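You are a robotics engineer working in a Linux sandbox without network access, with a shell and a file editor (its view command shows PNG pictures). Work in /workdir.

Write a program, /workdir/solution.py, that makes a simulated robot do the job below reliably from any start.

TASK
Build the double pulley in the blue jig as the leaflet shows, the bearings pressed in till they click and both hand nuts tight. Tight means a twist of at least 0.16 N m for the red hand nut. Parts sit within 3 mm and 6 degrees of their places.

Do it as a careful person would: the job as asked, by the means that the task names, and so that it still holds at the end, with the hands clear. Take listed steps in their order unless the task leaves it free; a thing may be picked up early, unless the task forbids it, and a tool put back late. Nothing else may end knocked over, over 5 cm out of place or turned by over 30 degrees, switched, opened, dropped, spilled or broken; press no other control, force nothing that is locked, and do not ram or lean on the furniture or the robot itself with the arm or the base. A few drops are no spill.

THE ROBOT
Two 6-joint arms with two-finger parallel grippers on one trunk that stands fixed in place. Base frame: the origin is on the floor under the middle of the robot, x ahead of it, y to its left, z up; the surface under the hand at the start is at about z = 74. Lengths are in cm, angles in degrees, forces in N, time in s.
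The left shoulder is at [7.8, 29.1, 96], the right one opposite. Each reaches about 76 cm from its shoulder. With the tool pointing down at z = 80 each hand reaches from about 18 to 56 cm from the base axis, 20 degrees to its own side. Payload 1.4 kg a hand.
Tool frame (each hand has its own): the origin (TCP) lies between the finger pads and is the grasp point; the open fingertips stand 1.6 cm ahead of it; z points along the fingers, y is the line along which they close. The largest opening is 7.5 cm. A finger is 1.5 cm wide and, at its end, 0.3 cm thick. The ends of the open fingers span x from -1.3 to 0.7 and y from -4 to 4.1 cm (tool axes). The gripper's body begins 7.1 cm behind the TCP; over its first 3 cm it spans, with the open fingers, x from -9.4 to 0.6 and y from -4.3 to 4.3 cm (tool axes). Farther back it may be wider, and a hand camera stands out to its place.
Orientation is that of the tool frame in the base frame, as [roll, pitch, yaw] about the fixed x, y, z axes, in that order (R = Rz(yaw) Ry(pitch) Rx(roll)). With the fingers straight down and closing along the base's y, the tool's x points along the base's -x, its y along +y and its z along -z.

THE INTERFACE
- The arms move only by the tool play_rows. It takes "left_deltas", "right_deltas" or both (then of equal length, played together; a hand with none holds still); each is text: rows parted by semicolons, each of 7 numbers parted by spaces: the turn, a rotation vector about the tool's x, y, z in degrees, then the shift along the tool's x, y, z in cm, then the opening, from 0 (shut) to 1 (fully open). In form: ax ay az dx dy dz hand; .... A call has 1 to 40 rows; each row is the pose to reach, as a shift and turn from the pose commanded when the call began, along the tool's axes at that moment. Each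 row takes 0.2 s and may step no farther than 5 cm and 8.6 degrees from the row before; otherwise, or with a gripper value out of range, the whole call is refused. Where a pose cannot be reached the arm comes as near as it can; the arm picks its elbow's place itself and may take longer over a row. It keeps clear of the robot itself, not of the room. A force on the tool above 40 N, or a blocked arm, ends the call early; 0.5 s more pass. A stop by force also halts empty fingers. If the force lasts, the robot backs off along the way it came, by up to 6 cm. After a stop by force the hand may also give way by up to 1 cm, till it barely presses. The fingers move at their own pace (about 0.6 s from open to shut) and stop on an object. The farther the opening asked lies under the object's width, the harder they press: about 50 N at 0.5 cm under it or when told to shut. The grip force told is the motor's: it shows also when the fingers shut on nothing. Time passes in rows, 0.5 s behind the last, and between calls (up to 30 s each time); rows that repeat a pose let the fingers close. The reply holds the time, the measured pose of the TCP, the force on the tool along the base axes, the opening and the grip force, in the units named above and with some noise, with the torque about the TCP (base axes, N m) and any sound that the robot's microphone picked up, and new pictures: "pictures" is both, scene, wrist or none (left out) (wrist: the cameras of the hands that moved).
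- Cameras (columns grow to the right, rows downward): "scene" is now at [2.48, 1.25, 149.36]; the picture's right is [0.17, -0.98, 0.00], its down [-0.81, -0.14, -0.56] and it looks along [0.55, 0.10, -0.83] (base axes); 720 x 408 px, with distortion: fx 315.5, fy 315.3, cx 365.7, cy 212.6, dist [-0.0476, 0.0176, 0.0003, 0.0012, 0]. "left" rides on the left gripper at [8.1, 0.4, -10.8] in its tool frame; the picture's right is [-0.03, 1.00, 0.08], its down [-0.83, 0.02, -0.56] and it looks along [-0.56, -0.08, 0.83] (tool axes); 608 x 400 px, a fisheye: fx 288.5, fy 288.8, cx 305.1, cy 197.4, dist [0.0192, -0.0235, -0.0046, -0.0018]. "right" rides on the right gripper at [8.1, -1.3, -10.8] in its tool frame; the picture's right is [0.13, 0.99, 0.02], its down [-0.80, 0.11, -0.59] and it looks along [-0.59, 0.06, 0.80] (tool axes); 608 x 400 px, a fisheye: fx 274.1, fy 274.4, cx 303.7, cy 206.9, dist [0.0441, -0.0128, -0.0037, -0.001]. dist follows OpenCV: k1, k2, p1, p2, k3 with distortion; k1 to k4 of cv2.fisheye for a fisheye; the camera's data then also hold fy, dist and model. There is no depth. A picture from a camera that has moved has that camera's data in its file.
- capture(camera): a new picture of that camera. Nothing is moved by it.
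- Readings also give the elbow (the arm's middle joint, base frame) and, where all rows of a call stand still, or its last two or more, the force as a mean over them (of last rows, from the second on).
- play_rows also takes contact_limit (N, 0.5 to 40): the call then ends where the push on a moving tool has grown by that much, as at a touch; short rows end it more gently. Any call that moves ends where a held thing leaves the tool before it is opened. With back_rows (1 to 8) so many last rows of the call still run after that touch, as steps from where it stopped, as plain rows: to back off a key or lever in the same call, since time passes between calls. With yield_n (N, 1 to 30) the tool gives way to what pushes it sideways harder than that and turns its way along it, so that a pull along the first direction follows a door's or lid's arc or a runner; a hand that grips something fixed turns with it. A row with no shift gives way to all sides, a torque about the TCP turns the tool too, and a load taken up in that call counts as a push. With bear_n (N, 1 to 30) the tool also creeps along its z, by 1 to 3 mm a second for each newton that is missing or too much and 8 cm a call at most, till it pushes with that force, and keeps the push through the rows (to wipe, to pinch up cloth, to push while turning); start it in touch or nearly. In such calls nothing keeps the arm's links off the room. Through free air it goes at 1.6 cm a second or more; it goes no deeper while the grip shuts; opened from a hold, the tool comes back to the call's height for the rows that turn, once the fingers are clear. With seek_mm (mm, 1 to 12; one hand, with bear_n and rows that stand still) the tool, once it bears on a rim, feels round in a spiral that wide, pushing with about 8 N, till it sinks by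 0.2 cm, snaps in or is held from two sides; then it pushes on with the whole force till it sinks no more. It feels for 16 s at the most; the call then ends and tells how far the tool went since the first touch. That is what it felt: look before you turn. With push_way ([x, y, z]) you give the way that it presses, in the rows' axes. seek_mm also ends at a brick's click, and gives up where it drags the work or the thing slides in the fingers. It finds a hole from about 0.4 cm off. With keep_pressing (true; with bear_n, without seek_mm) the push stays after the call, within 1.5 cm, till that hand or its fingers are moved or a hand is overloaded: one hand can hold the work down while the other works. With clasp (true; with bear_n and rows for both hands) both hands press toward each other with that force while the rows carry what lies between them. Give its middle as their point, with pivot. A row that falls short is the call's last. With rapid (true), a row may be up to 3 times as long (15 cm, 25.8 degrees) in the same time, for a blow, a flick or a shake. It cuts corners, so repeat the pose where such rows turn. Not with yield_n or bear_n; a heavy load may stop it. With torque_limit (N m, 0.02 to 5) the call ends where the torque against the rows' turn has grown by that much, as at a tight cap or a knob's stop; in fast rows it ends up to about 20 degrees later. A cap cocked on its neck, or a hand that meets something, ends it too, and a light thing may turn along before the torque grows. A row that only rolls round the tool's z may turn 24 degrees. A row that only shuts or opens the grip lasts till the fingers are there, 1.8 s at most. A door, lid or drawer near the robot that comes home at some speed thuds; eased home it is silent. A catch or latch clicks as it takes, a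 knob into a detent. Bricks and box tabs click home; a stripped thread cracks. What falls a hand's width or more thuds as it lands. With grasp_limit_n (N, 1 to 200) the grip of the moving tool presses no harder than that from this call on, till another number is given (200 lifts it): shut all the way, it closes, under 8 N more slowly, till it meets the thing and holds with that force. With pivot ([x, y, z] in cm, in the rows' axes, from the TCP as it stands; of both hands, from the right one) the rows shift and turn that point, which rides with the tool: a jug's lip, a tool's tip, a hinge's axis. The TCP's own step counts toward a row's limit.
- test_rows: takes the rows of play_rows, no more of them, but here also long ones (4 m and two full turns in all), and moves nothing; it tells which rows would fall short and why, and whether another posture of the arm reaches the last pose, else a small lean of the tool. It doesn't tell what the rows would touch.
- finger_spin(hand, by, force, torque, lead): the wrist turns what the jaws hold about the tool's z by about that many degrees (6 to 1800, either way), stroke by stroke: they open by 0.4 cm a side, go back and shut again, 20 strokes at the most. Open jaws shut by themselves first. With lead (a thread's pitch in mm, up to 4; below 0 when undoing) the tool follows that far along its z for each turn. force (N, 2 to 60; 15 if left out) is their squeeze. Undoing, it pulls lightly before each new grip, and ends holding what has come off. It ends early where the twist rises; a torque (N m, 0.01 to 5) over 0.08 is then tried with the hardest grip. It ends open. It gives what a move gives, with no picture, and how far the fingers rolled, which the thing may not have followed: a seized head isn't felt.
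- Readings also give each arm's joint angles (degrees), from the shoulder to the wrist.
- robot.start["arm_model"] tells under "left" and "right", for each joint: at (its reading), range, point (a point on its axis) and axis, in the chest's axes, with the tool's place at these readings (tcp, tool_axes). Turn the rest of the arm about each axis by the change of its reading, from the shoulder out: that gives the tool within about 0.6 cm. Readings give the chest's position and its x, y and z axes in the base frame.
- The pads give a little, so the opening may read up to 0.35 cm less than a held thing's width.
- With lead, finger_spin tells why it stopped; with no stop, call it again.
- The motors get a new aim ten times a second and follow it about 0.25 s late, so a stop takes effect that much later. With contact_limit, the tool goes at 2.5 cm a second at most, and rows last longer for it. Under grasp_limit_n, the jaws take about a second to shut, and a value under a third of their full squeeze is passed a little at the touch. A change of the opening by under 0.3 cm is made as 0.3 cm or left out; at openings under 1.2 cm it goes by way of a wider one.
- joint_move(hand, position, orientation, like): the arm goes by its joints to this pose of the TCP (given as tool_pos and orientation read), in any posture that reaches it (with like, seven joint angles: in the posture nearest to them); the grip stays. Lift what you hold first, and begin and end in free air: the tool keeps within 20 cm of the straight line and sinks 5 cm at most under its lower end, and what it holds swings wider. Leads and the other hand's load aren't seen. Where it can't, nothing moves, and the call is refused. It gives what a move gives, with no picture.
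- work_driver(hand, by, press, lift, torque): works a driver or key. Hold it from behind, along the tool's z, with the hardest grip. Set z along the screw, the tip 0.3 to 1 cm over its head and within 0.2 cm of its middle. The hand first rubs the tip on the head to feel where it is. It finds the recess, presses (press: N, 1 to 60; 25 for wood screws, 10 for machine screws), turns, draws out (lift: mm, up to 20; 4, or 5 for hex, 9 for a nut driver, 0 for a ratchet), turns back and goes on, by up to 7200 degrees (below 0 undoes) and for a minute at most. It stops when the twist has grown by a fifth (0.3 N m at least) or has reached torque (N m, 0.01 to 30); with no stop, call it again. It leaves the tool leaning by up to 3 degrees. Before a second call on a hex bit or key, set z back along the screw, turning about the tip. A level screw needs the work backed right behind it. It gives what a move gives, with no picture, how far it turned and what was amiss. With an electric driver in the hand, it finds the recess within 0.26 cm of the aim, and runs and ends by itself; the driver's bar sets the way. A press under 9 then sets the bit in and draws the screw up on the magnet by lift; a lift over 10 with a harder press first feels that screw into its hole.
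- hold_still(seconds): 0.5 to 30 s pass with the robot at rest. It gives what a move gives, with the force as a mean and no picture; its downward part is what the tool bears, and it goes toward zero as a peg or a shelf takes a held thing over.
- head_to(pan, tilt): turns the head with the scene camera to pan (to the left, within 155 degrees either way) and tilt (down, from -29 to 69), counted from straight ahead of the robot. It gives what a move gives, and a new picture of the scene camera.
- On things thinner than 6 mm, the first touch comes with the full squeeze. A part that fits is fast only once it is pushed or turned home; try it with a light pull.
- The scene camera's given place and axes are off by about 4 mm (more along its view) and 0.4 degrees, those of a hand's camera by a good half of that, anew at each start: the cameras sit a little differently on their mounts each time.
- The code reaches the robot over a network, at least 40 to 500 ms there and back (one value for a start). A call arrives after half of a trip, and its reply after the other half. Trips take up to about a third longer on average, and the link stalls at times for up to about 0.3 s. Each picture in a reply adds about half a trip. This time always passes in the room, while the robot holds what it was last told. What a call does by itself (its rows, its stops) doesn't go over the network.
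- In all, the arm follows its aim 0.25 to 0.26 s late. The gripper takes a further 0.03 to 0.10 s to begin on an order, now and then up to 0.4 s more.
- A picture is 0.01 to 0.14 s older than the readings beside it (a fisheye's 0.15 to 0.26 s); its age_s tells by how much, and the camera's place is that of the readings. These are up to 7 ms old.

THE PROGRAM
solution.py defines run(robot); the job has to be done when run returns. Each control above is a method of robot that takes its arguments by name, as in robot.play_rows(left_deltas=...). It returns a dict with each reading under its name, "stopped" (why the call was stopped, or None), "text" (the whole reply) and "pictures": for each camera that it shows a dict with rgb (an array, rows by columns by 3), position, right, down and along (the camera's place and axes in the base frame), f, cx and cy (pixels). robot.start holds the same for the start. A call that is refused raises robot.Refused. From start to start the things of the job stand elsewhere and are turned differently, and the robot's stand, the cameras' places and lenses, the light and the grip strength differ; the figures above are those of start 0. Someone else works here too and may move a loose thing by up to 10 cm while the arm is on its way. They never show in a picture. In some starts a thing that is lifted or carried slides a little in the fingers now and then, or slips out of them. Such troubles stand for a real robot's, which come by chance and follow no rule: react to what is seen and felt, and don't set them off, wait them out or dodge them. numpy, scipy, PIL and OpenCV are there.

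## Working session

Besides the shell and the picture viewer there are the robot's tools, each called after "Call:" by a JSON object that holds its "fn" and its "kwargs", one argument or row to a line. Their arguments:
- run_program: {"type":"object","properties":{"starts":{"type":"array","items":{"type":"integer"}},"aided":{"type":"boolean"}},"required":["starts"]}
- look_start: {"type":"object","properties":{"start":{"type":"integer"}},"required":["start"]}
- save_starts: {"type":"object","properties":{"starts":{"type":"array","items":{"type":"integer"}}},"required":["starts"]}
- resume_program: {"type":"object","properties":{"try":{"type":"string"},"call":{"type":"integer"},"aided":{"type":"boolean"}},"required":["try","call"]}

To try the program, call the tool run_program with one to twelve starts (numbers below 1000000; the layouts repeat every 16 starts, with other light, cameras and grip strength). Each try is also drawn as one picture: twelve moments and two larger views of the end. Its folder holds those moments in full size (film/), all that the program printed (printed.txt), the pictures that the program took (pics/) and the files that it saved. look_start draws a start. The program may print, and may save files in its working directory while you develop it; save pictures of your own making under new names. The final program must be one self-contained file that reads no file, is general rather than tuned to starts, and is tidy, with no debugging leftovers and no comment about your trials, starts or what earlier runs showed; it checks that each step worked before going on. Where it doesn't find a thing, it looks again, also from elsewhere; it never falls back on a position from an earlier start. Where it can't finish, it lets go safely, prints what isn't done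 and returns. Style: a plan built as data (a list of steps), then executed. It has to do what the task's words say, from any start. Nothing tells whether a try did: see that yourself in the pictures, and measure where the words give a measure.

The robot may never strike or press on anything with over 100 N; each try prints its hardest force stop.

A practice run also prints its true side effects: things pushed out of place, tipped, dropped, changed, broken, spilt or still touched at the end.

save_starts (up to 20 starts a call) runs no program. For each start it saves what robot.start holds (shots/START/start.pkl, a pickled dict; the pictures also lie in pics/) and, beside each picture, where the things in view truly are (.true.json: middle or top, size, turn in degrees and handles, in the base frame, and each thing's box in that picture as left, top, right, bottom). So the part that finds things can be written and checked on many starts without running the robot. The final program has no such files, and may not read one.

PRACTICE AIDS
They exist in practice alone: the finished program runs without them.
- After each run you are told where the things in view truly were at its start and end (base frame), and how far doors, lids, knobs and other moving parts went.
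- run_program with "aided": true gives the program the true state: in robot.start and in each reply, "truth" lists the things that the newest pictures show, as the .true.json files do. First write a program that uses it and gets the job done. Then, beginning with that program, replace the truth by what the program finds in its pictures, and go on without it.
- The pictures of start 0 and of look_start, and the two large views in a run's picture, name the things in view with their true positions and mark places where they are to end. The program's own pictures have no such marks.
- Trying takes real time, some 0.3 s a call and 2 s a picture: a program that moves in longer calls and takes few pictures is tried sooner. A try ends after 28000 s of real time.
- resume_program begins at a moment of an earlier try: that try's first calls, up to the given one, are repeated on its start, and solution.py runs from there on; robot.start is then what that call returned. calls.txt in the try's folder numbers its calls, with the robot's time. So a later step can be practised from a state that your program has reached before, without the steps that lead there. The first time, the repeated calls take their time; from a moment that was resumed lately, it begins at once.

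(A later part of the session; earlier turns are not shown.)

```bash
cd /workdir && ls && ls runs | tail -20 && wc -l src/*.py
```

```text
__pycache__
dev
pics
runs
shots
solution.py
src
src_old
start0
029_start10
029_start11
029_start13
029_start14
029_start19
029_start2
029_start5
030_start1
030_start19
030_start3
030_start35
031_start112
031_start115
031_start116
031_start118
031_start119
031_start120
031_start121
031_start124
031_start127
   77 src/a_geometry.py
   86 src/b_shapes.py
   72 src/b_sizes.py
   51 src/c_picture.py
  179 src/d_tracking.py
   61 src/e_kinematics.py
  228 src/f_belief.py
  215 src/g_robot.py
   99 src/h_eyes.py
  140 src/i_search.py
   99 src/j_workplace.py
  190 src/k_planner.py
  388 src/l_skills.py
   58 src/m_plan.py
 1943 total
```

```bash
cd /workdir && cat src/l_skills.py src/m_plan.py
```

```text
# --------------------------------------------------------------------------------------
# Handling the parts.
# --------------------------------------------------------------------------------------


@dataclass
class Seat:
    """Where a part belongs. Heights are those of its foot over the studded plate's."""
    height: float
    mouths: tuple  # the heights at which it has to find a pin or a rim on its way down
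    lean: float  # how far it may seem to lean when it lies right
    play: float = 0.6  # how far aside it can be once it is past a mouth
    short: float = 0.0  # how far short of its end it may stay till it is pressed


SEATS = {
    PLATE: Seat(0.0, (0.52,), lean=1.4, play=0.3),
    GUARD: Seat(PLATE_TOP, (2.05,), lean=5),
    BUSH: Seat(PLATE_TOP, (STUD_TOP,), lean=10),
    WHEEL: Seat(1.2, (STUD_TOP, 2.55), lean=5),
    BEARING: Seat(2.65, (STUD_TOP,), lean=14, short=0.65),
    SPACER: Seat(3.65, (STUD_TOP,), lean=14),
    COVER: Seat(4.65, (STUD_TOP,), lean=3),
    NUT: Seat(6.0, (STUD_TOP,), lean=8),
}
NUT_HOME, THREAD = 5.05, 0.15
SNUG, TIGHT = 0.12, 0.4  # twists in N m; the second is the 0.16 asked for and an allowance for the joints' friction
ON_BEARING = Grip(BEARING.height, 0.0, 1.4)
IN_FINGERS = np.r_[0.02, 0.01, 0.02, np.radians([0.4, 1.0, 0.4])]


class Fitter:
    def __init__(self, robot):
        self.body = Body(robot)
        self.belief, self.workplace = self.body.belief, Workplace(self.body)
        self.fitted, self.clicked, self.snug, self.tried = {}, set(), set(), []

    # Looking.

    def watch(self, arm, thing, stir=spread(0.04, 0.0, 0.0, 0.6)):
        view = View(self.body, arm.side)
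        view.follow(thing, stir)
        return view

    def watch_load(self, arm):
        """Make sure that the held thing is still there, and see how it sits in the fingers."""
        if not self.holds(arm):
            raise Setback(f"the {arm.held.kind.name} slipped out of the fingers")
        View(self.body, arm.side).follow(arm.held, IN_FINGERS, arm.place @ pose(PINCH))

    @staticmethod
    def holds(arm):
        return arm.held is not None and arm.opening > arm.held_width - 0.45

    def survey(self):
        self.workplace.survey()

    # Taking and leaving.

    def take(self, carry):
        thing, arm, name = carry.thing, self.body.use(carry.side), carry.thing.kind.name
        planned = self.belief.place(thing) @ carry.hold
        self.tried.append(planned)
        arm.travel(planned, carry.grip.gap)
        self.workplace.review(self.watch(arm, thing))
        if thing.missing or np.abs(difference(self.belief.place(thing) @ carry.hold, planned) / spread(1.5, 1.5, 15, 15)).max() > 1:
            raise Setback(f"the {name} is not where it was")
        self.close_in(arm, thing, carry.hold, (thing.kind.height - carry.grip.low) + 0.8)
        self.grasp(arm, thing, carry.grip)
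        arm.glide(arm.within_reach(shifted(arm.place, 3 * Z)), stride=0.7)
        self.watch_load(arm)

    def close_in(self, arm, thing, hold, clearance):
        """Bring the open fingers down around a thing, checking the way by eye."""
        tips = apply(self.belief.relative(thing, None).place @ hold, FINGERTIPS)[:, 2].min()
        height, held_up = clearance, max(0.25 - tips, 0)  # the table may stop the fingertips so much short
        for attempt in range(9):
            arm.glide(shifted(self.belief.place(thing) @ hold, height * Z), stride=1.0 if height else 0.5)
            if self.watch(arm, thing).misses(thing):
                thing.missing = True
                raise Setback(f"the {thing.kind.name} does not show between the fingers")
            error = difference(arm.place, self.belief.place(thing) @ hold)[:3]
            error[2] -= np.clip(error[2], 0, held_up)
            if not height and np.abs(error).max() < 0.13 + 0.02 * attempt:
                return
            blocked = np.abs(error[:2]).max() > 0.35 + 0.05 * attempt if height else error[2] > 0.6
            height = clearance if blocked else 0.0
        raise Setback(f"the fingers do not get round the {thing.kind.name}")

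    def grasp(self, arm, thing, grip):
        arm.shut()
        if abs(arm.opening - grip.width * self.belief.scale) > 0.35:
            width = arm.opening
            arm.open(grip.gap)
            raise Setback(f"the fingers shut to {width:.1f} cm, which does not suit the {thing.kind.name}")
        load = self.belief.relative(thing, arm.side)
        skew = wrapped(heading(inverse(load.place)[:3, 1]) - 90, 180) * any(grip.skews)
        self.belief.put(thing, arm.side, load @ Estimate(pose(axes=turn(Z, skew))))
        arm.held, arm.grip, arm.held_width, pinch = thing, grip, arm.opening, pose(apply(arm.place, PINCH))
        self.belief.unsettle(thing, spread(0.12, 0.02, 0.7, 3.0), pinch)
        View(self.body, arm.side).follow(thing, spread(0.03, 0.01, 0.3, 1.2), pinch)

    def release(self, arm):
        thing = arm.held
        self.belief.hand_over(thing, None)
        arm.open(arm.grip.gap)
        return thing

    def set_down(self, arm, places):
        """Stand the held thing on the table, at the best of some places."""
        _, place = Planner(self.workplace).leave(arm, places, lift=2.5)
        arm.travel(place @ inverse(arm.load))
        for height, stride in ((1.2, 1.0), (-0.1, 0.25)):
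            self.watch_load(arm)
            arm.glide(shifted(place @ inverse(arm.load), height * Z), stride)
        thing = self.release(arm)
        self.belief.lay(thing, pose(self.belief.place(thing)[:3, 3] * [1, 1, 0], place[:3, :3]))
        arm.rise()
        self.workplace.review(self.watch(arm, thing))

    def gather(self):
        """Move the parts that the pulley would later bar the hand from."""
        for thing in self.workplace.loose():
            if thing.missing or thing.kind is PLATE:
                continue
            now, later = Planner(self.workplace), Planner(self.workplace, finished=True)
            place = self.belief.place(thing)
            if later.carry(thing, place, place).cost > now.carry(thing, place, place).cost + 12:
                carry = now.relay(thing, self.seat(thing.kind, 0), later)
                if carry.cost < UNFIT:
                    self.take(carry)
                    self.set_down(self.body.arms[carry.side], [carry.goal])

    # Fitting.

    @property
    def base(self):
        return self.fitted.get((PLATE, 0), self.workplace.jig)

    def seat_estimate(self, kind, stud, height=None):
        height = (SEATS[kind].height if height is None else height) + (FLOOR if self.base.kind is JIG else 0)
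        return self.belief.frame(self.base) @ self.belief.scaled(pose([stud * STUD, 0, height]))

    def seat(self, kind, stud, height=None):
        return self.seat_estimate(kind, stud, height).place

    def landing(self, kind, stud):
        return self.seat(kind, stud, SEATS[kind].height + SEATS[kind].short)

    def fetch(self, kind, stud):
        """Get a part of a kind into a hand that can bring it to its seat, if need be by way of the table."""
        for _ in range(3):
            things = self.workplace.supply(kind)
            planner, seat = Planner(self.workplace), self.landing(kind, stud)
            direct = min((planner.carry(thing, self.belief.place(thing), seat) for thing in things), key=lambda c: c.cost)
            relay = planner.relay(direct.thing, seat, planner)
            if min(direct.cost, relay.cost) > UNFIT:
                direct.thing.missing = True
                raise Setback(f"no hand can get at the {kind.name}")
            if direct.cost <= relay.cost:
                self.take(direct)
                return self.body.arms[direct.side]
            self.take(relay)
            self.set_down(self.body.arms[relay.side], [relay.goal])
        raise Setback(f"the {kind.name} does not come within reach")

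    def fit(self, kind, stud):
        """Put a part of a kind on its seat: on one of the studs (1 or -1) or midway between them (0)."""
        arm = self.fetch(kind, stud)
        thing, seat = arm.held, SEATS[kind]
        cost, landing = Planner(self.workplace).leave(arm, [self.landing(kind, stud)], lift=7)
        if cost > UNFIT:
            raise Setback(f"the {kind.name} sits badly in the fingers")
        turned = inverse(self.landing(kind, stud)) @ landing

        def goal(height):
            return self.seat(kind, stud, height) @ turned

        self.tried.append(landing @ inverse(arm.load))
        arm.travel(landing @ inverse(arm.load))
        self.watch_load(arm)
        for mouth in seat.mouths:
            self.enter(arm, goal, mouth, np.clip(mouth - seat.height, 0.45, 1.0))
        self.slide_down(arm, goal, seat.height + seat.short)
        if kind is NUT:
            arm.orbit(arm.place, goal(seat.height)[:3, 3], -30 * eased(10), push=1.5)
        self.release(arm)
        self.confirm(arm, thing, stud, seat.short)

    def offset(self, thing, goal):
        return difference(self.belief.place(thing), goal)

    def enter(self, arm, goal, mouth, depth):
        """Lower the held thing so deep past a height at which it has to find a pin or a rim."""
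        thing, seat, drift = arm.held, SEATS[arm.held.kind], np.zeros(3)

        def lower():
            arm.glide(shifted(goal(mouth - depth), -drift) @ inverse(arm.load), stride=0.15)

        def passed():
            self.watch_base(arm)
            offset = self.offset(thing, goal(mouth))
            return offset[2] < -depth / 2 and np.abs(offset[:2]).max() < seat.play

        for attempt in range(5):
            for _ in range(3):
                arm.glide(goal(mouth + 0.65) @ inverse(arm.load))
                self.watch_base(arm)
                if np.abs(self.offset(thing, goal(mouth))[:2]).max() < 0.25:
                    break
            lower()
            if passed():
                return
            miss = self.offset(thing, goal(mouth))[:3]
            drift += miss * [1, 1, 0] / (attempt + 2)
            if abs(miss[2]) < depth / 2 and thing.kind is not PLATE:
                resting = self.seat_estimate(thing.kind, 0, mouth - 0.04).inverse() @ self.belief.frame(thing)
                self.belief.settle(resting, spread(np.inf, 0.08, np.inf, np.inf))
            level = mouth + self.offset(thing, goal(mouth))[2] - 0.15 * depth
            arm.rub(goal(level) @ inverse(arm.load), push=1.0 + depth, radius=0.35 + 0.07 * attempt,
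                    twist=min(12 / thing.kind.reach, 5) if thing.kind.period == 180 else 0)
            if passed():
                return
            if self.offset(thing, goal(level))[2] < 0:
                lower()
                if passed():
                    return
        raise Setback(f"the {thing.kind.name} does not go on")

    def stir_base(self):
        """Allow for the play that the studded plate has in the jig."""
        if self.base.kind is PLATE:
            self.belief.unsettle(self.base, spread(0.05, 0, 0, 0.35))

    def watch_base(self, arm):
        self.stir_base()
        self.watch_load(arm)

    def slide_down(self, arm, goal, height):
        for push in (0, 2.0, 4.0):
            if push:
                arm.rub(goal(height) @ inverse(arm.load), push, radius=0.15, twist=0, turns=2)
            else:
                arm.glide(goal(height) @ inverse(arm.load), stride=0.3)
            self.watch_base(arm)
            if self.offset(arm.held, goal(height))[2] < 0.35:
                return
        raise Setback(f"the {arm.held.kind.name} sticks on its way down")

    def confirm(self, arm, thing, stud, short=0.0):
        """Rise, see that a thing lies on its seat or at most so far short of it, and count it as fitted."""
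        turned = Estimate(pose(axes=turn(Z, heading(self.belief.relative(thing, self.base).place[:3, 0]))))
        self.belief.put(thing, thing.carrier, self.belief.frame(thing.carrier).inverse() @ self.seat_estimate(thing.kind, stud) @ turned)
        self.belief.unsettle(thing, spread(0.1, 0.2 + short / 3, 1.5 + 5 * short, 1.5))
        arm.rise()
        self.stir_base()
        shown = self.watch(arm, thing, spread(0.03, 0.05, 0.4, 0.5)).shows(thing)
        seated = (self.seat_estimate(thing.kind, stud) @ turned).inverse() @ self.belief.frame(thing)
        if not shown or (np.abs(seated.place[:3, 3]) > 0.27 + short * Z).any() or tilt(seated.place) > SEATS[thing.kind].lean:
            thing.missing = not shown and thing.carrier is None
            raise Setback(f"the {thing.kind.name} does not lie on its seat")
        self.belief.settle(seated, spread(0.2 if thing.kind is PLATE else 0.05, (0.1 if thing.kind is NUT else 0.04) + short, 0.4 + 20 * short, np.inf))
        self.belief.hand_over(thing, self.base)
        self.fitted[thing.kind, stud] = thing

    # Pressing the bearings in.

    def press(self, stud):
        """Push a bearing down, with a fingertip on either side of the stud, until it clicks."""
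        bearing, tip = self.fitted[BEARING, stud], FINGERTIPS[0] - 0.15 * X
        _, side, pitch, yaw = Planner(self.workplace).sweep(self.belief.place(bearing), ON_BEARING, 0)
        arm, axes = self.body.use(side), tool_axes(yaw, pitch)

        def over(height):
            foot = self.belief.relative(bearing, self.base).place[2, 3] / self.belief.scale
            return pose(self.seat(BEARING, stud, foot + BEARING.height)[:3, 3] + height * Z - axes @ tip, axes)

        self.tried.append(over(0))
        arm.travel(over(0), 2.8)
        for force in (8, 40):
            if stud not in self.clicked:
                self.straddle(arm, bearing, over)
                if arm.push(tip, force):
                    self.clicked.add(stud)
                arm.open(2.8)
        if stud not in self.clicked:
            raise Setback("the bearing did not click")
        self.confirm(arm, bearing, stud)

    def straddle(self, arm, bearing, over):
        """Set the fingertips on a bearing; `over` gives the tool's pose for a height above it."""
        def look():
            self.watch(arm, bearing, spread(0.005, 0.04, 0.5, 0))
            return np.abs(difference(arm.place, over(0))[:3])

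        look()
        for attempt in range(5):
            arm.glide(over(0.6), stride=0.7)
            if look()[:2].max() < 0.3 + 0.1 * attempt:
                arm.gap = ON_BEARING.gap
                arm.glide(over(-0.1), stride=0.15)
                if look().max() < 0.16 + 0.04 * attempt:
                    return
        raise Setback("the fingertips do not get on the bearing")

    # Screwing the nuts down.

    def tighten(self, stud):
        """Screw a hand nut down stroke by stroke: briskly while it runs free, then with feeling."""
        nut, grip = self.fitted[NUT, stud], GRIPS[NUT][0]
        planner, place = Planner(self.workplace), self.belief.place(nut)
        span = 144 if planner.sweep(place, grip, 144)[0] < planner.sweep(place, grip, 72)[0] + 4 else 72
        _, side, pitch, first = planner.sweep(place, grip, span)
        arm = self.body.use(side)

        def axis():
            return self.belief.place(nut)[:3, 3]

        def hold(yaw):
            return pose(axis()) @ grip.hold(self.belief.scale, yaw, pitch)

        def aligned():
            return first - 28 + wrapped(heading(self.belief.place(nut)[:3, 0]) - first + 28, NUT.period)

        self.tried.append(hold(aligned()))
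        arm.travel(hold(aligned()), grip.gap)
        for _ in range(3600 // span):
            self.watch(arm, nut, spread(0.01, 0.03, 0.1, 1.5))
            for _ in range(3):
                arm.glide(hold(aligned()))
                if np.abs(difference(arm.place, hold(aligned()))[:3]).max() < 0.25:
                    break
            yaw = aligned()
            arm.shut()
            if abs(arm.opening - grip.width * self.belief.scale) > 0.35:
                raise Setback("the fingers missed the hand nut")
            before = arm.place
            tight = self.stroke(arm, nut, hold(yaw), yaw - first + span)
            by = np.degrees(difference(arm.place, before)[5])
            screwed = Estimate(pose(by / 360 * THREAD * Z, turn(Z, by)))
            self.belief.put(nut, self.base, self.belief.relative(nut, self.base) @ screwed)
            self.stir_base()
            arm.open(grip.gap)
            if tight:
                arm.rise()
                self.watch(arm, nut, spread(0.01, 0.03, 0.1, 3))
                if self.belief.relative(nut, self.base).place[2, 3] > (NUT_HOME + 0.25) * self.belief.scale:
                    raise Setback("the hand nut jams above the plate")
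                return
            back = aligned() - yaw - by
            arm.orbit(hold(yaw + by), axis(), back * np.r_[eased(int(abs(back) / 5.2) + 1), 1])
        raise Setback("the hand nut does not get tight")

    def stroke(self, arm, nut, start, room):
        """Turn the gripped nut clockwise by about as much as there is room. Returns whether it is tight."""
        axis, idle, stopped = self.belief.place(nut)[:3, 3], max(arm.twist, 0), None
        if nut in self.snug:
            for by in np.arange(1.5, min(room + 10, 36), 1.5):
                if arm.orbit(start, axis, [-by], push=3.0):
                    raise Setback("the hand was stopped at the hand nut")
                if arm.twist - idle > TIGHT:
                    return True
        else:
            stopped = arm.orbit(start, axis, -np.arange(4, room + 2, 4), push=2.5, torque_limit=0.2)
        (self.snug.add if stopped or arm.twist - idle > SNUG else self.snug.discard)(nut)
        return False

    # Ending.

    def let_go(self):
        """Leave both hands empty and clear of everything."""
        for arm in self.body.arms.values():
            if self.holds(arm):
                self.set_down(arm, Planner(self.workplace).free_places(arm.held.kind))
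            elif arm.held:
                thing = self.release(arm)
                self.belief.lay(thing, pose(self.belief.place(thing)[:3, 3] * [1, 1, 0]))
                thing.missing = True
                self.workplace.hunt(thing)
            elif not arm.gap:
                arm.open(arm.opening + 2)
            arm.rise()

    def withdraw(self):
        for arm in self.body.arms.values():
            arm.park()


# --------------------------------------------------------------------------------------
# The plan, in the leaflet's order.
# --------------------------------------------------------------------------------------

TRIES = 7


@dataclass
class Step:
    text: str
    action: object
    arguments: tuple = ()


def build_plan():
    def on_both_studs(text, action, *arguments):
        return [Step(text.format(name), action, (*arguments, stud)) for name, stud in (("first", 1), ("second", -1))]

    return [
        Step("find the jig and the parts", Fitter.survey),
        Step("bring out the parts that lie behind the jig", Fitter.gather),
        Step("lay the studded plate in the jig", Fitter.fit, (PLATE, 0)),
        Step("stand the guard on its pins", Fitter.fit, (GUARD, 0)),
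        *on_both_studs("put the {} bush on", Fitter.fit, BUSH),
        *on_both_studs("put the {} wheel on", Fitter.fit, WHEEL),
        *on_both_studs("put the {} bearing on", Fitter.fit, BEARING),
        *on_both_studs("press the {} bearing in till it clicks", Fitter.press),
        *on_both_studs("put the {} spacer on", Fitter.fit, SPACER),
        Step("lay the drilled plate on", Fitter.fit, (COVER, 0)),
        *on_both_studs("put the {} hand nut on", Fitter.fit, NUT),
        *on_both_studs("tighten the {} hand nut", Fitter.tighten),
        Step("make sure that the first hand nut is still tight", Fitter.tighten, (1,)),
        Step("take the hands away", Fitter.withdraw),
    ]


def carry_out(fitter, step):
    """Try a step until it works, beginning each try with empty hands. Returns whether it did."""
    fitter.tried = []
    for _ in range(TRIES):
        try:
            fitter.let_go()
            fitter.workplace.failed = list(fitter.tried)
            step.action(fitter, *step.arguments)
            return True
        except Setback as setback:
            print(f"To {step.text}: {setback}.")
    return False


def run(robot):
    fitter, plan = Fitter(robot), build_plan()
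    for index, step in enumerate(plan):
        if not carry_out(fitter, step):
            carry_out(fitter, plan[-1])
            print("Not done:", "; ".join(left.text for left in plan[index:-1] or plan[-1:]) + ".")
            return
    print("The pulley is built.")
```

```bash
cd /workdir && cat src/a_geometry.py src/b_shapes.py src/b_sizes.py src/c_picture.py
```

```text
import itertools
import re
from contextlib import contextmanager
from dataclasses import dataclass

import cv2
import numpy as np
from scipy.spatial.transform import Rotation

# --------------------------------------------------------------------------------------
# Poses. Lengths are in cm, angles in degrees unless a name says otherwise.
# --------------------------------------------------------------------------------------

X, Y, Z = np.eye(3)


def rotation(vector_rad):
    return cv2.Rodrigues(np.asarray(vector_rad, float))[0]


def turn(axis, angle):
    return rotation(np.radians(angle) * np.asarray(axis))


def rotation_vector(matrix):
    """The rotation vector of a matrix, in radians."""
    skew = (matrix - matrix.T)[[2, 0, 1], [1, 2, 0]] / 2
    sine, cosine = np.linalg.norm(skew), (np.trace(matrix) - 1) / 2
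    if cosine < 0:
        return Rotation.from_matrix(matrix).as_rotvec()
    return skew * (np.arctan2(sine, cosine) / sine if sine > 1e-9 else 1.0)


def pose(position=(0, 0, 0), axes=np.eye(3)):
    matrix = np.eye(4)
    matrix[:3, :3], matrix[:3, 3] = axes, position
    return matrix


def inverse(matrix):
    return pose(-matrix[:3, :3].T @ matrix[:3, 3], matrix[:3, :3].T)


def apply(matrix, points):
    return np.asarray(points) @ matrix[:3, :3].T + matrix[:3, 3]


def nudged(matrix, step):
    """The pose shifted by step[:3] and turned about its own origin by step[3:] (radians)."""
    return pose(matrix[:3, 3] + step[:3], rotation(step[3:]) @ matrix[:3, :3])


def shifted(matrix, shift):
    return pose(matrix[:3, 3] + shift, matrix[:3, :3])


def difference(to, start):
    """The step that nudges one pose into another."""
    return np.concatenate([to[:3, 3] - start[:3, 3], rotation_vector(to[:3, :3] @ start[:3, :3].T)])


def unit(vectors):
    return vectors / (np.linalg.norm(vectors, axis=-1, keepdims=True) + 1e-12)


def heading(vector):
    return np.degrees(np.arctan2(vector[1], vector[0]))


def wrapped(angle, period=360.0):
    return (angle + period / 2) % period - period / 2


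def tilt(matrix):
    return np.degrees(np.arccos(np.clip(matrix[2, 2], -1, 1)))


# --------------------------------------------------------------------------------------
# Shapes. Every thing is a stack of upright prisms, with its origin under its middle.
# --------------------------------------------------------------------------------------

TABLE, BLUE, STEEL, ORANGE, BRASS, BLACK, RED, WHITE = range(8)


def circle(radius, x=0.0, y=0.0):
    angles = np.linspace(0, 2 * np.pi, 32 if radius < 2.4 else 64, endpoint=False)
    return np.c_[x + radius * np.cos(angles), y + radius * np.sin(angles)]


def oblong(length, width, corner=0.02):
    arcs = []
    for quarter, signs in enumerate([(1, 1), (-1, 1), (-1, -1), (1, -1)]):
        angles = (quarter + np.linspace(0, 1, 4)) * np.pi / 2
        centre = np.multiply(signs, [length / 2 - corner, width / 2 - corner])
        arcs.append(centre + corner * np.c_[np.cos(angles), np.sin(angles)])
    return np.vstack(arcs)


def star(radius, wave, ripple):
    angles = np.linspace(0, 2 * np.pi, 60, endpoint=False)
    radii = radius + wave * np.cos(5 * angles) + ripple * np.cos(10 * angles)
    return np.c_[radii * np.cos(angles), radii * np.sin(angles)]


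class Prism:
    """An outline with holes, drawn up from low to high. Of its edges, those named in
    `shows` (top, bottom, sides) can be found in pictures."""

    def __init__(self, material, outline, low, high, holes=(), shows="top bottom sides"):
        self.material, self.low, self.high, self.shows = material, low, high, shows
        self.loops = [outline] + [hole[::-1] for hole in holes]
        self.starts = np.vstack(self.loops)
        self.ends = np.vstack([np.roll(loop, -1, axis=0) for loop in self.loops])
        self.centre = np.r_[outline.mean(axis=0), (low + high) / 2]
        self.radius = np.hypot(np.linalg.norm(outline - self.centre[:2], axis=1).max(), (high - low) / 2)

    def cast(self, eye, rays):
        """For unit rays from an eye: the distance to the prism, and the normal there."""
        distance, normal = np.full(len(rays), np.inf), np.zeros((len(rays), 3))
        offset = self.centre - eye
        near = np.flatnonzero(offset @ offset - (rays @ offset) ** 2 < self.radius ** 2)
        if not len(near):
            return distance, normal
        dx, dy, dz = rays[near].T[:, :, None]
        a, b = self.starts - eye[:2], self.ends - eye[:2]
        side_a, side_b = dx * a[:, 1] - dy * a[:, 0], dx * b[:, 1] - dy * b[:, 0]
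        with np.errstate(divide="ignore", invalid="ignore"):
            slab = (np.array([self.low, self.high]) - eye[2]) / dz
            crossing = (a[:, 0] * b[:, 1] - a[:, 1] * b[:, 0]) / (side_b - side_a)
        enter, leave = np.maximum(slab.min(axis=1), 0), slab.max(axis=1)
        crosses = ((side_a > 0) != (side_b > 0)) & (crossing > enter[:, None])
        crossing = np.where(crosses, crossing, np.inf)
        on_cap = crosses.sum(axis=1) % 2 == 1
        first = np.where(on_cap, enter, crossing.min(axis=1))
        distance[near] = np.where(first < leave, first, np.inf)
        wall = unit((b - a)[crossing.argmin(axis=1)])
        normal[near] = np.where(on_cap[:, None], Z, np.c_[wall[:, 1], -wall[:, 0], np.zeros(len(near))])
        return distance, normal

    def edges(self, eye, spacing):
        """Points on the edges and on the outline seen from an eye, as rows of place and tangent."""
        rows = [np.zeros((0, 6))]
        for loop in self.loops:
            sides = np.roll(loop, -1, axis=0) - loop
            lengths = np.linalg.norm(sides, axis=1)
            run = np.r_[0, np.cumsum(lengths)]
            count = max(8, int(run[-1] / spacing))
            along = (np.arange(count) + 0.5) * run[-1] / count
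            side = np.searchsorted(run, along) - 1
            tangents = unit(sides[side])
            points = loop[side] + tangents * (along - run[side])[:, None]
            for name, level in (("top", self.high), ("bottom", self.low)):
                if name in self.shows:
                    rows.append(np.c_[points, np.full(count, level), tangents, np.zeros(count)])
            count = int((self.high - self.low) / spacing)
            if "sides" in self.shows and count:
                facing = sides[:, 0] * (loop[:, 1] - eye[1]) > sides[:, 1] * (loop[:, 0] - eye[0])
                levels = self.low + (np.arange(count) + 0.5) * (self.high - self.low) / count
                for corner in loop[facing != np.roll(facing, 1)]:
                    rows.append(np.c_[np.tile(corner, (count, 1)), levels, np.tile(Z, (count, 1))])
        return np.vstack(rows)


@dataclass(eq=False)
class Kind:
    """A kind of part at its nominal size."""
    name: str
    prisms: list
    outline: np.ndarray
    height: float
    waist: float  # the height of the middle of what shows of it
    weight: float
    period: int = 0  # the turn after which it looks the same again; 0 if it is round
    raised: float = 0.0  # how high above the table it waits
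    faint: bool = False  # its edges are often washed out

    @property
    def reach(self):
        return np.linalg.norm(self.outline, axis=1).max()

    @property
    def corners(self):
        return np.array([[*point, level] for point in self.outline for level in (0, self.height)])


STUD, PIN = 4.6, 1.3
FLOOR, PLATE_TOP, STUD_TOP = 1.93, 0.4, 6.45
BOTH = (1, -1)

JIG = Kind("jig", [
    Prism(BLUE, oblong(23.0, 9.95, 0.3), 0.05, 1.83, shows="top sides"),
    Prism(BLUE, oblong(15.14, 5.54), 1.83, 2.44, [oblong(14.36, 4.76)]),
    *[Prism(STEEL, circle(0.62, 10.2 * x, 3.7 * y), 1.83, 2.07, shows="top") for x in BOTH for y in BOTH],
    *[Prism(STEEL, circle(0.4, 10.2 * x, 3.7 * y), 1.83, 2.23, shows="") for x in BOTH for y in BOTH],
], oblong(23.0, 10.0), height=2.45, waist=1.0, weight=0.0, period=180)
PLATE = Kind("studded plate", [
    Prism(STEEL, oblong(13.96, 4.36, 0.69), 0, 0.33, shows="top"),
    *[Prism(STEEL, circle(0.453, STUD * x), PLATE_TOP, 5.08, shows="bottom sides") for x in BOTH],
    *[Prism(STEEL, circle(0.48, STUD * x), 5.08, 6.36, shows="bottom sides") for x in BOTH],
    *[Prism(STEEL, circle(0.4, STUD * x), 6.36, STUD_TOP, shows="top") for x in BOTH],
    *[Prism(STEEL, circle(0.272, 0, PIN * y), PLATE_TOP, 2.05) for y in BOTH],
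], oblong(14.0, 4.4), height=STUD_TOP, waist=0.3, weight=2.7, period=180)
GUARD = Kind("guard", [
    Prism(ORANGE, oblong(1.394, 4.18, 0.08), 0.04, 4.13, [circle(0.35, 0, PIN * y) for y in BOTH]),
], oblong(1.4, 4.2), height=4.15, waist=2.1, weight=0.25, period=180)
BUSH = Kind("bush", [
    Prism(BRASS, circle(1.28), 0, 0.67, [circle(0.5)]),
    Prism(BRASS, circle(0.83), 0.67, 2.085, [circle(0.5)], "top sides"),
], circle(1.3), height=2.15, waist=0.9, weight=0.35)
WHEEL = Kind("wheel", [
    Prism(BLACK, circle(3.5), 0.065, 0.085, [circle(0.95)], "top"),
    Prism(BLACK, circle(2.8), 0.1, 2.05, [circle(1.37)], ""),
    Prism(BLACK, circle(3.5), 1.91, 2.06, [circle(1.37)], "top"),
], circle(3.5), height=2.2, waist=1.1, weight=0.7)
BEARING = Kind("bearing", [
    Prism(STEEL, circle(1.3), 0.05, 0.9, [circle(0.52)], ""),
    Prism(RED, circle(1.16), 0.96, 0.97, [circle(0.7)], "top"),
], circle(1.3), height=1.0, waist=0.9, weight=0.25, faint=True)
SPACER = Kind("spacer", [
    Prism(WHITE, circle(0.96), 0.05, 0.9, [circle(0.51)]),
], circle(0.95), height=1.0, waist=0.8, weight=0.03, faint=True)
COVER = Kind("drilled plate", [
    Prism(STEEL, oblong(13.92, 4.355), 0, 0.4, [circle(0.54, STUD * x) for x in BOTH], "top bottom"),
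], oblong(14.0, 4.4), height=0.4, waist=0.3, weight=1.9, period=180, raised=1.15, faint=True)
NUT = Kind("hand nut", [
    Prism(RED, circle(1.1), 0.08, 1.12, [circle(0.525)], "bottom sides"),
    Prism(RED, star(1.752, 0.291, 0.026), 1.12, 2.23, [circle(0.525)]),
], circle(2.07), height=2.4, waist=1.7, weight=0.15, period=72)

# A finger in the tool's axes: seen from the front (outward from its pad, z) and its pad (x, z).
FINGER_FRONT = np.array([[0.0, 1.62], [0.1, -1.0], [0.35, -6.0], [2.5, -6.0], [2.5, -5.0], [0.8, -1.0], [0.3, 1.62]])
FINGER_PAD = np.array([[0.65, 1.62], [0.65, -6.0], [-9.4, -6.0], [-9.4, -4.6], [-6.0, -3.7], [-3.5, -2.0],
                       [-2.0, -0.6], [-0.5, 1.62]])


# --------------------------------------------------------------------------------------
# Pictures.
# --------------------------------------------------------------------------------------


class Picture:
    """One camera picture with its lens and the camera pose that the robot reports."""

    def __init__(self, data):
        self.rgb = cv2.GaussianBlur(np.asarray(data["rgb"], np.float32), (0, 0), 0.6)
        self.focal = np.array([data["f"], data.get("fy", data["f"])])
        self.centre = np.array([data["cx"], data["cy"]])
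        self.fisheye = data.get("model") == "fisheye"
        self.dist = np.array(data.get("dist", np.zeros(5)), float)
        left, _, right = np.linalg.svd(np.array([data["right"], data["down"], data["along"]]).T)
        self.reported = pose(data["position"], left @ right)

    def project(self, points):
        """Pixels of points given in the camera's frame."""
        x, y, z = np.moveaxis(np.asarray(points), -1, 0)
        if self.fisheye:
            off_axis = np.hypot(x, y) + 1e-12
            angle = np.arctan2(off_axis, z)
            gain = angle * np.polyval([*self.dist[::-1], 1], np.minimum(angle, 1.3) ** 2) / off_axis
            return np.stack([x * gain, y * gain], axis=-1) * self.focal + self.centre
        k1, k2, p1, p2, k3 = self.dist
        x, y = x / np.maximum(z, 1e-3), y / np.maximum(z, 1e-3)
        square = x * x + y * y
        gain = np.polyval([k3, k2, k1, 1], np.minimum(square, 2.5))
        return np.stack([x * gain + 2 * p1 * x * y + p2 * (square + 2 * x * x),
                         y * gain + 2 * p2 * x * y + p1 * (square + 2 * y * y)], axis=-1) * self.focal + self.centre

    def rays(self, pixels):
        """Unit rays in the camera's frame through pixels."""
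        plain = ((np.asarray(pixels, float) - self.centre) / self.focal).reshape(-1, 1, 2)
        undistort = cv2.fisheye.undistortPoints if self.fisheye else cv2.undistortPoints
        return unit(np.c_[undistort(plain, np.eye(3), self.dist)[:, 0], np.ones(len(plain))])

    def contains(self, pixels, margin=4):
        size = np.array(self.rgb.shape[1::-1])
        inside = ((pixels >= margin) & (pixels <= size - 1 - margin)).all(axis=-1)
        if self.fisheye:
            inside &= np.linalg.norm((pixels - self.centre) / self.focal, axis=-1) < 1.03
        return inside

    def colours(self, pixels):
        """Colours at a two-dimensional array of pixels."""
        return cv2.remap(self.rgb, np.asarray(pixels, np.float32), None, cv2.INTER_LINEAR,
                         borderMode=cv2.BORDER_REPLICATE)
```

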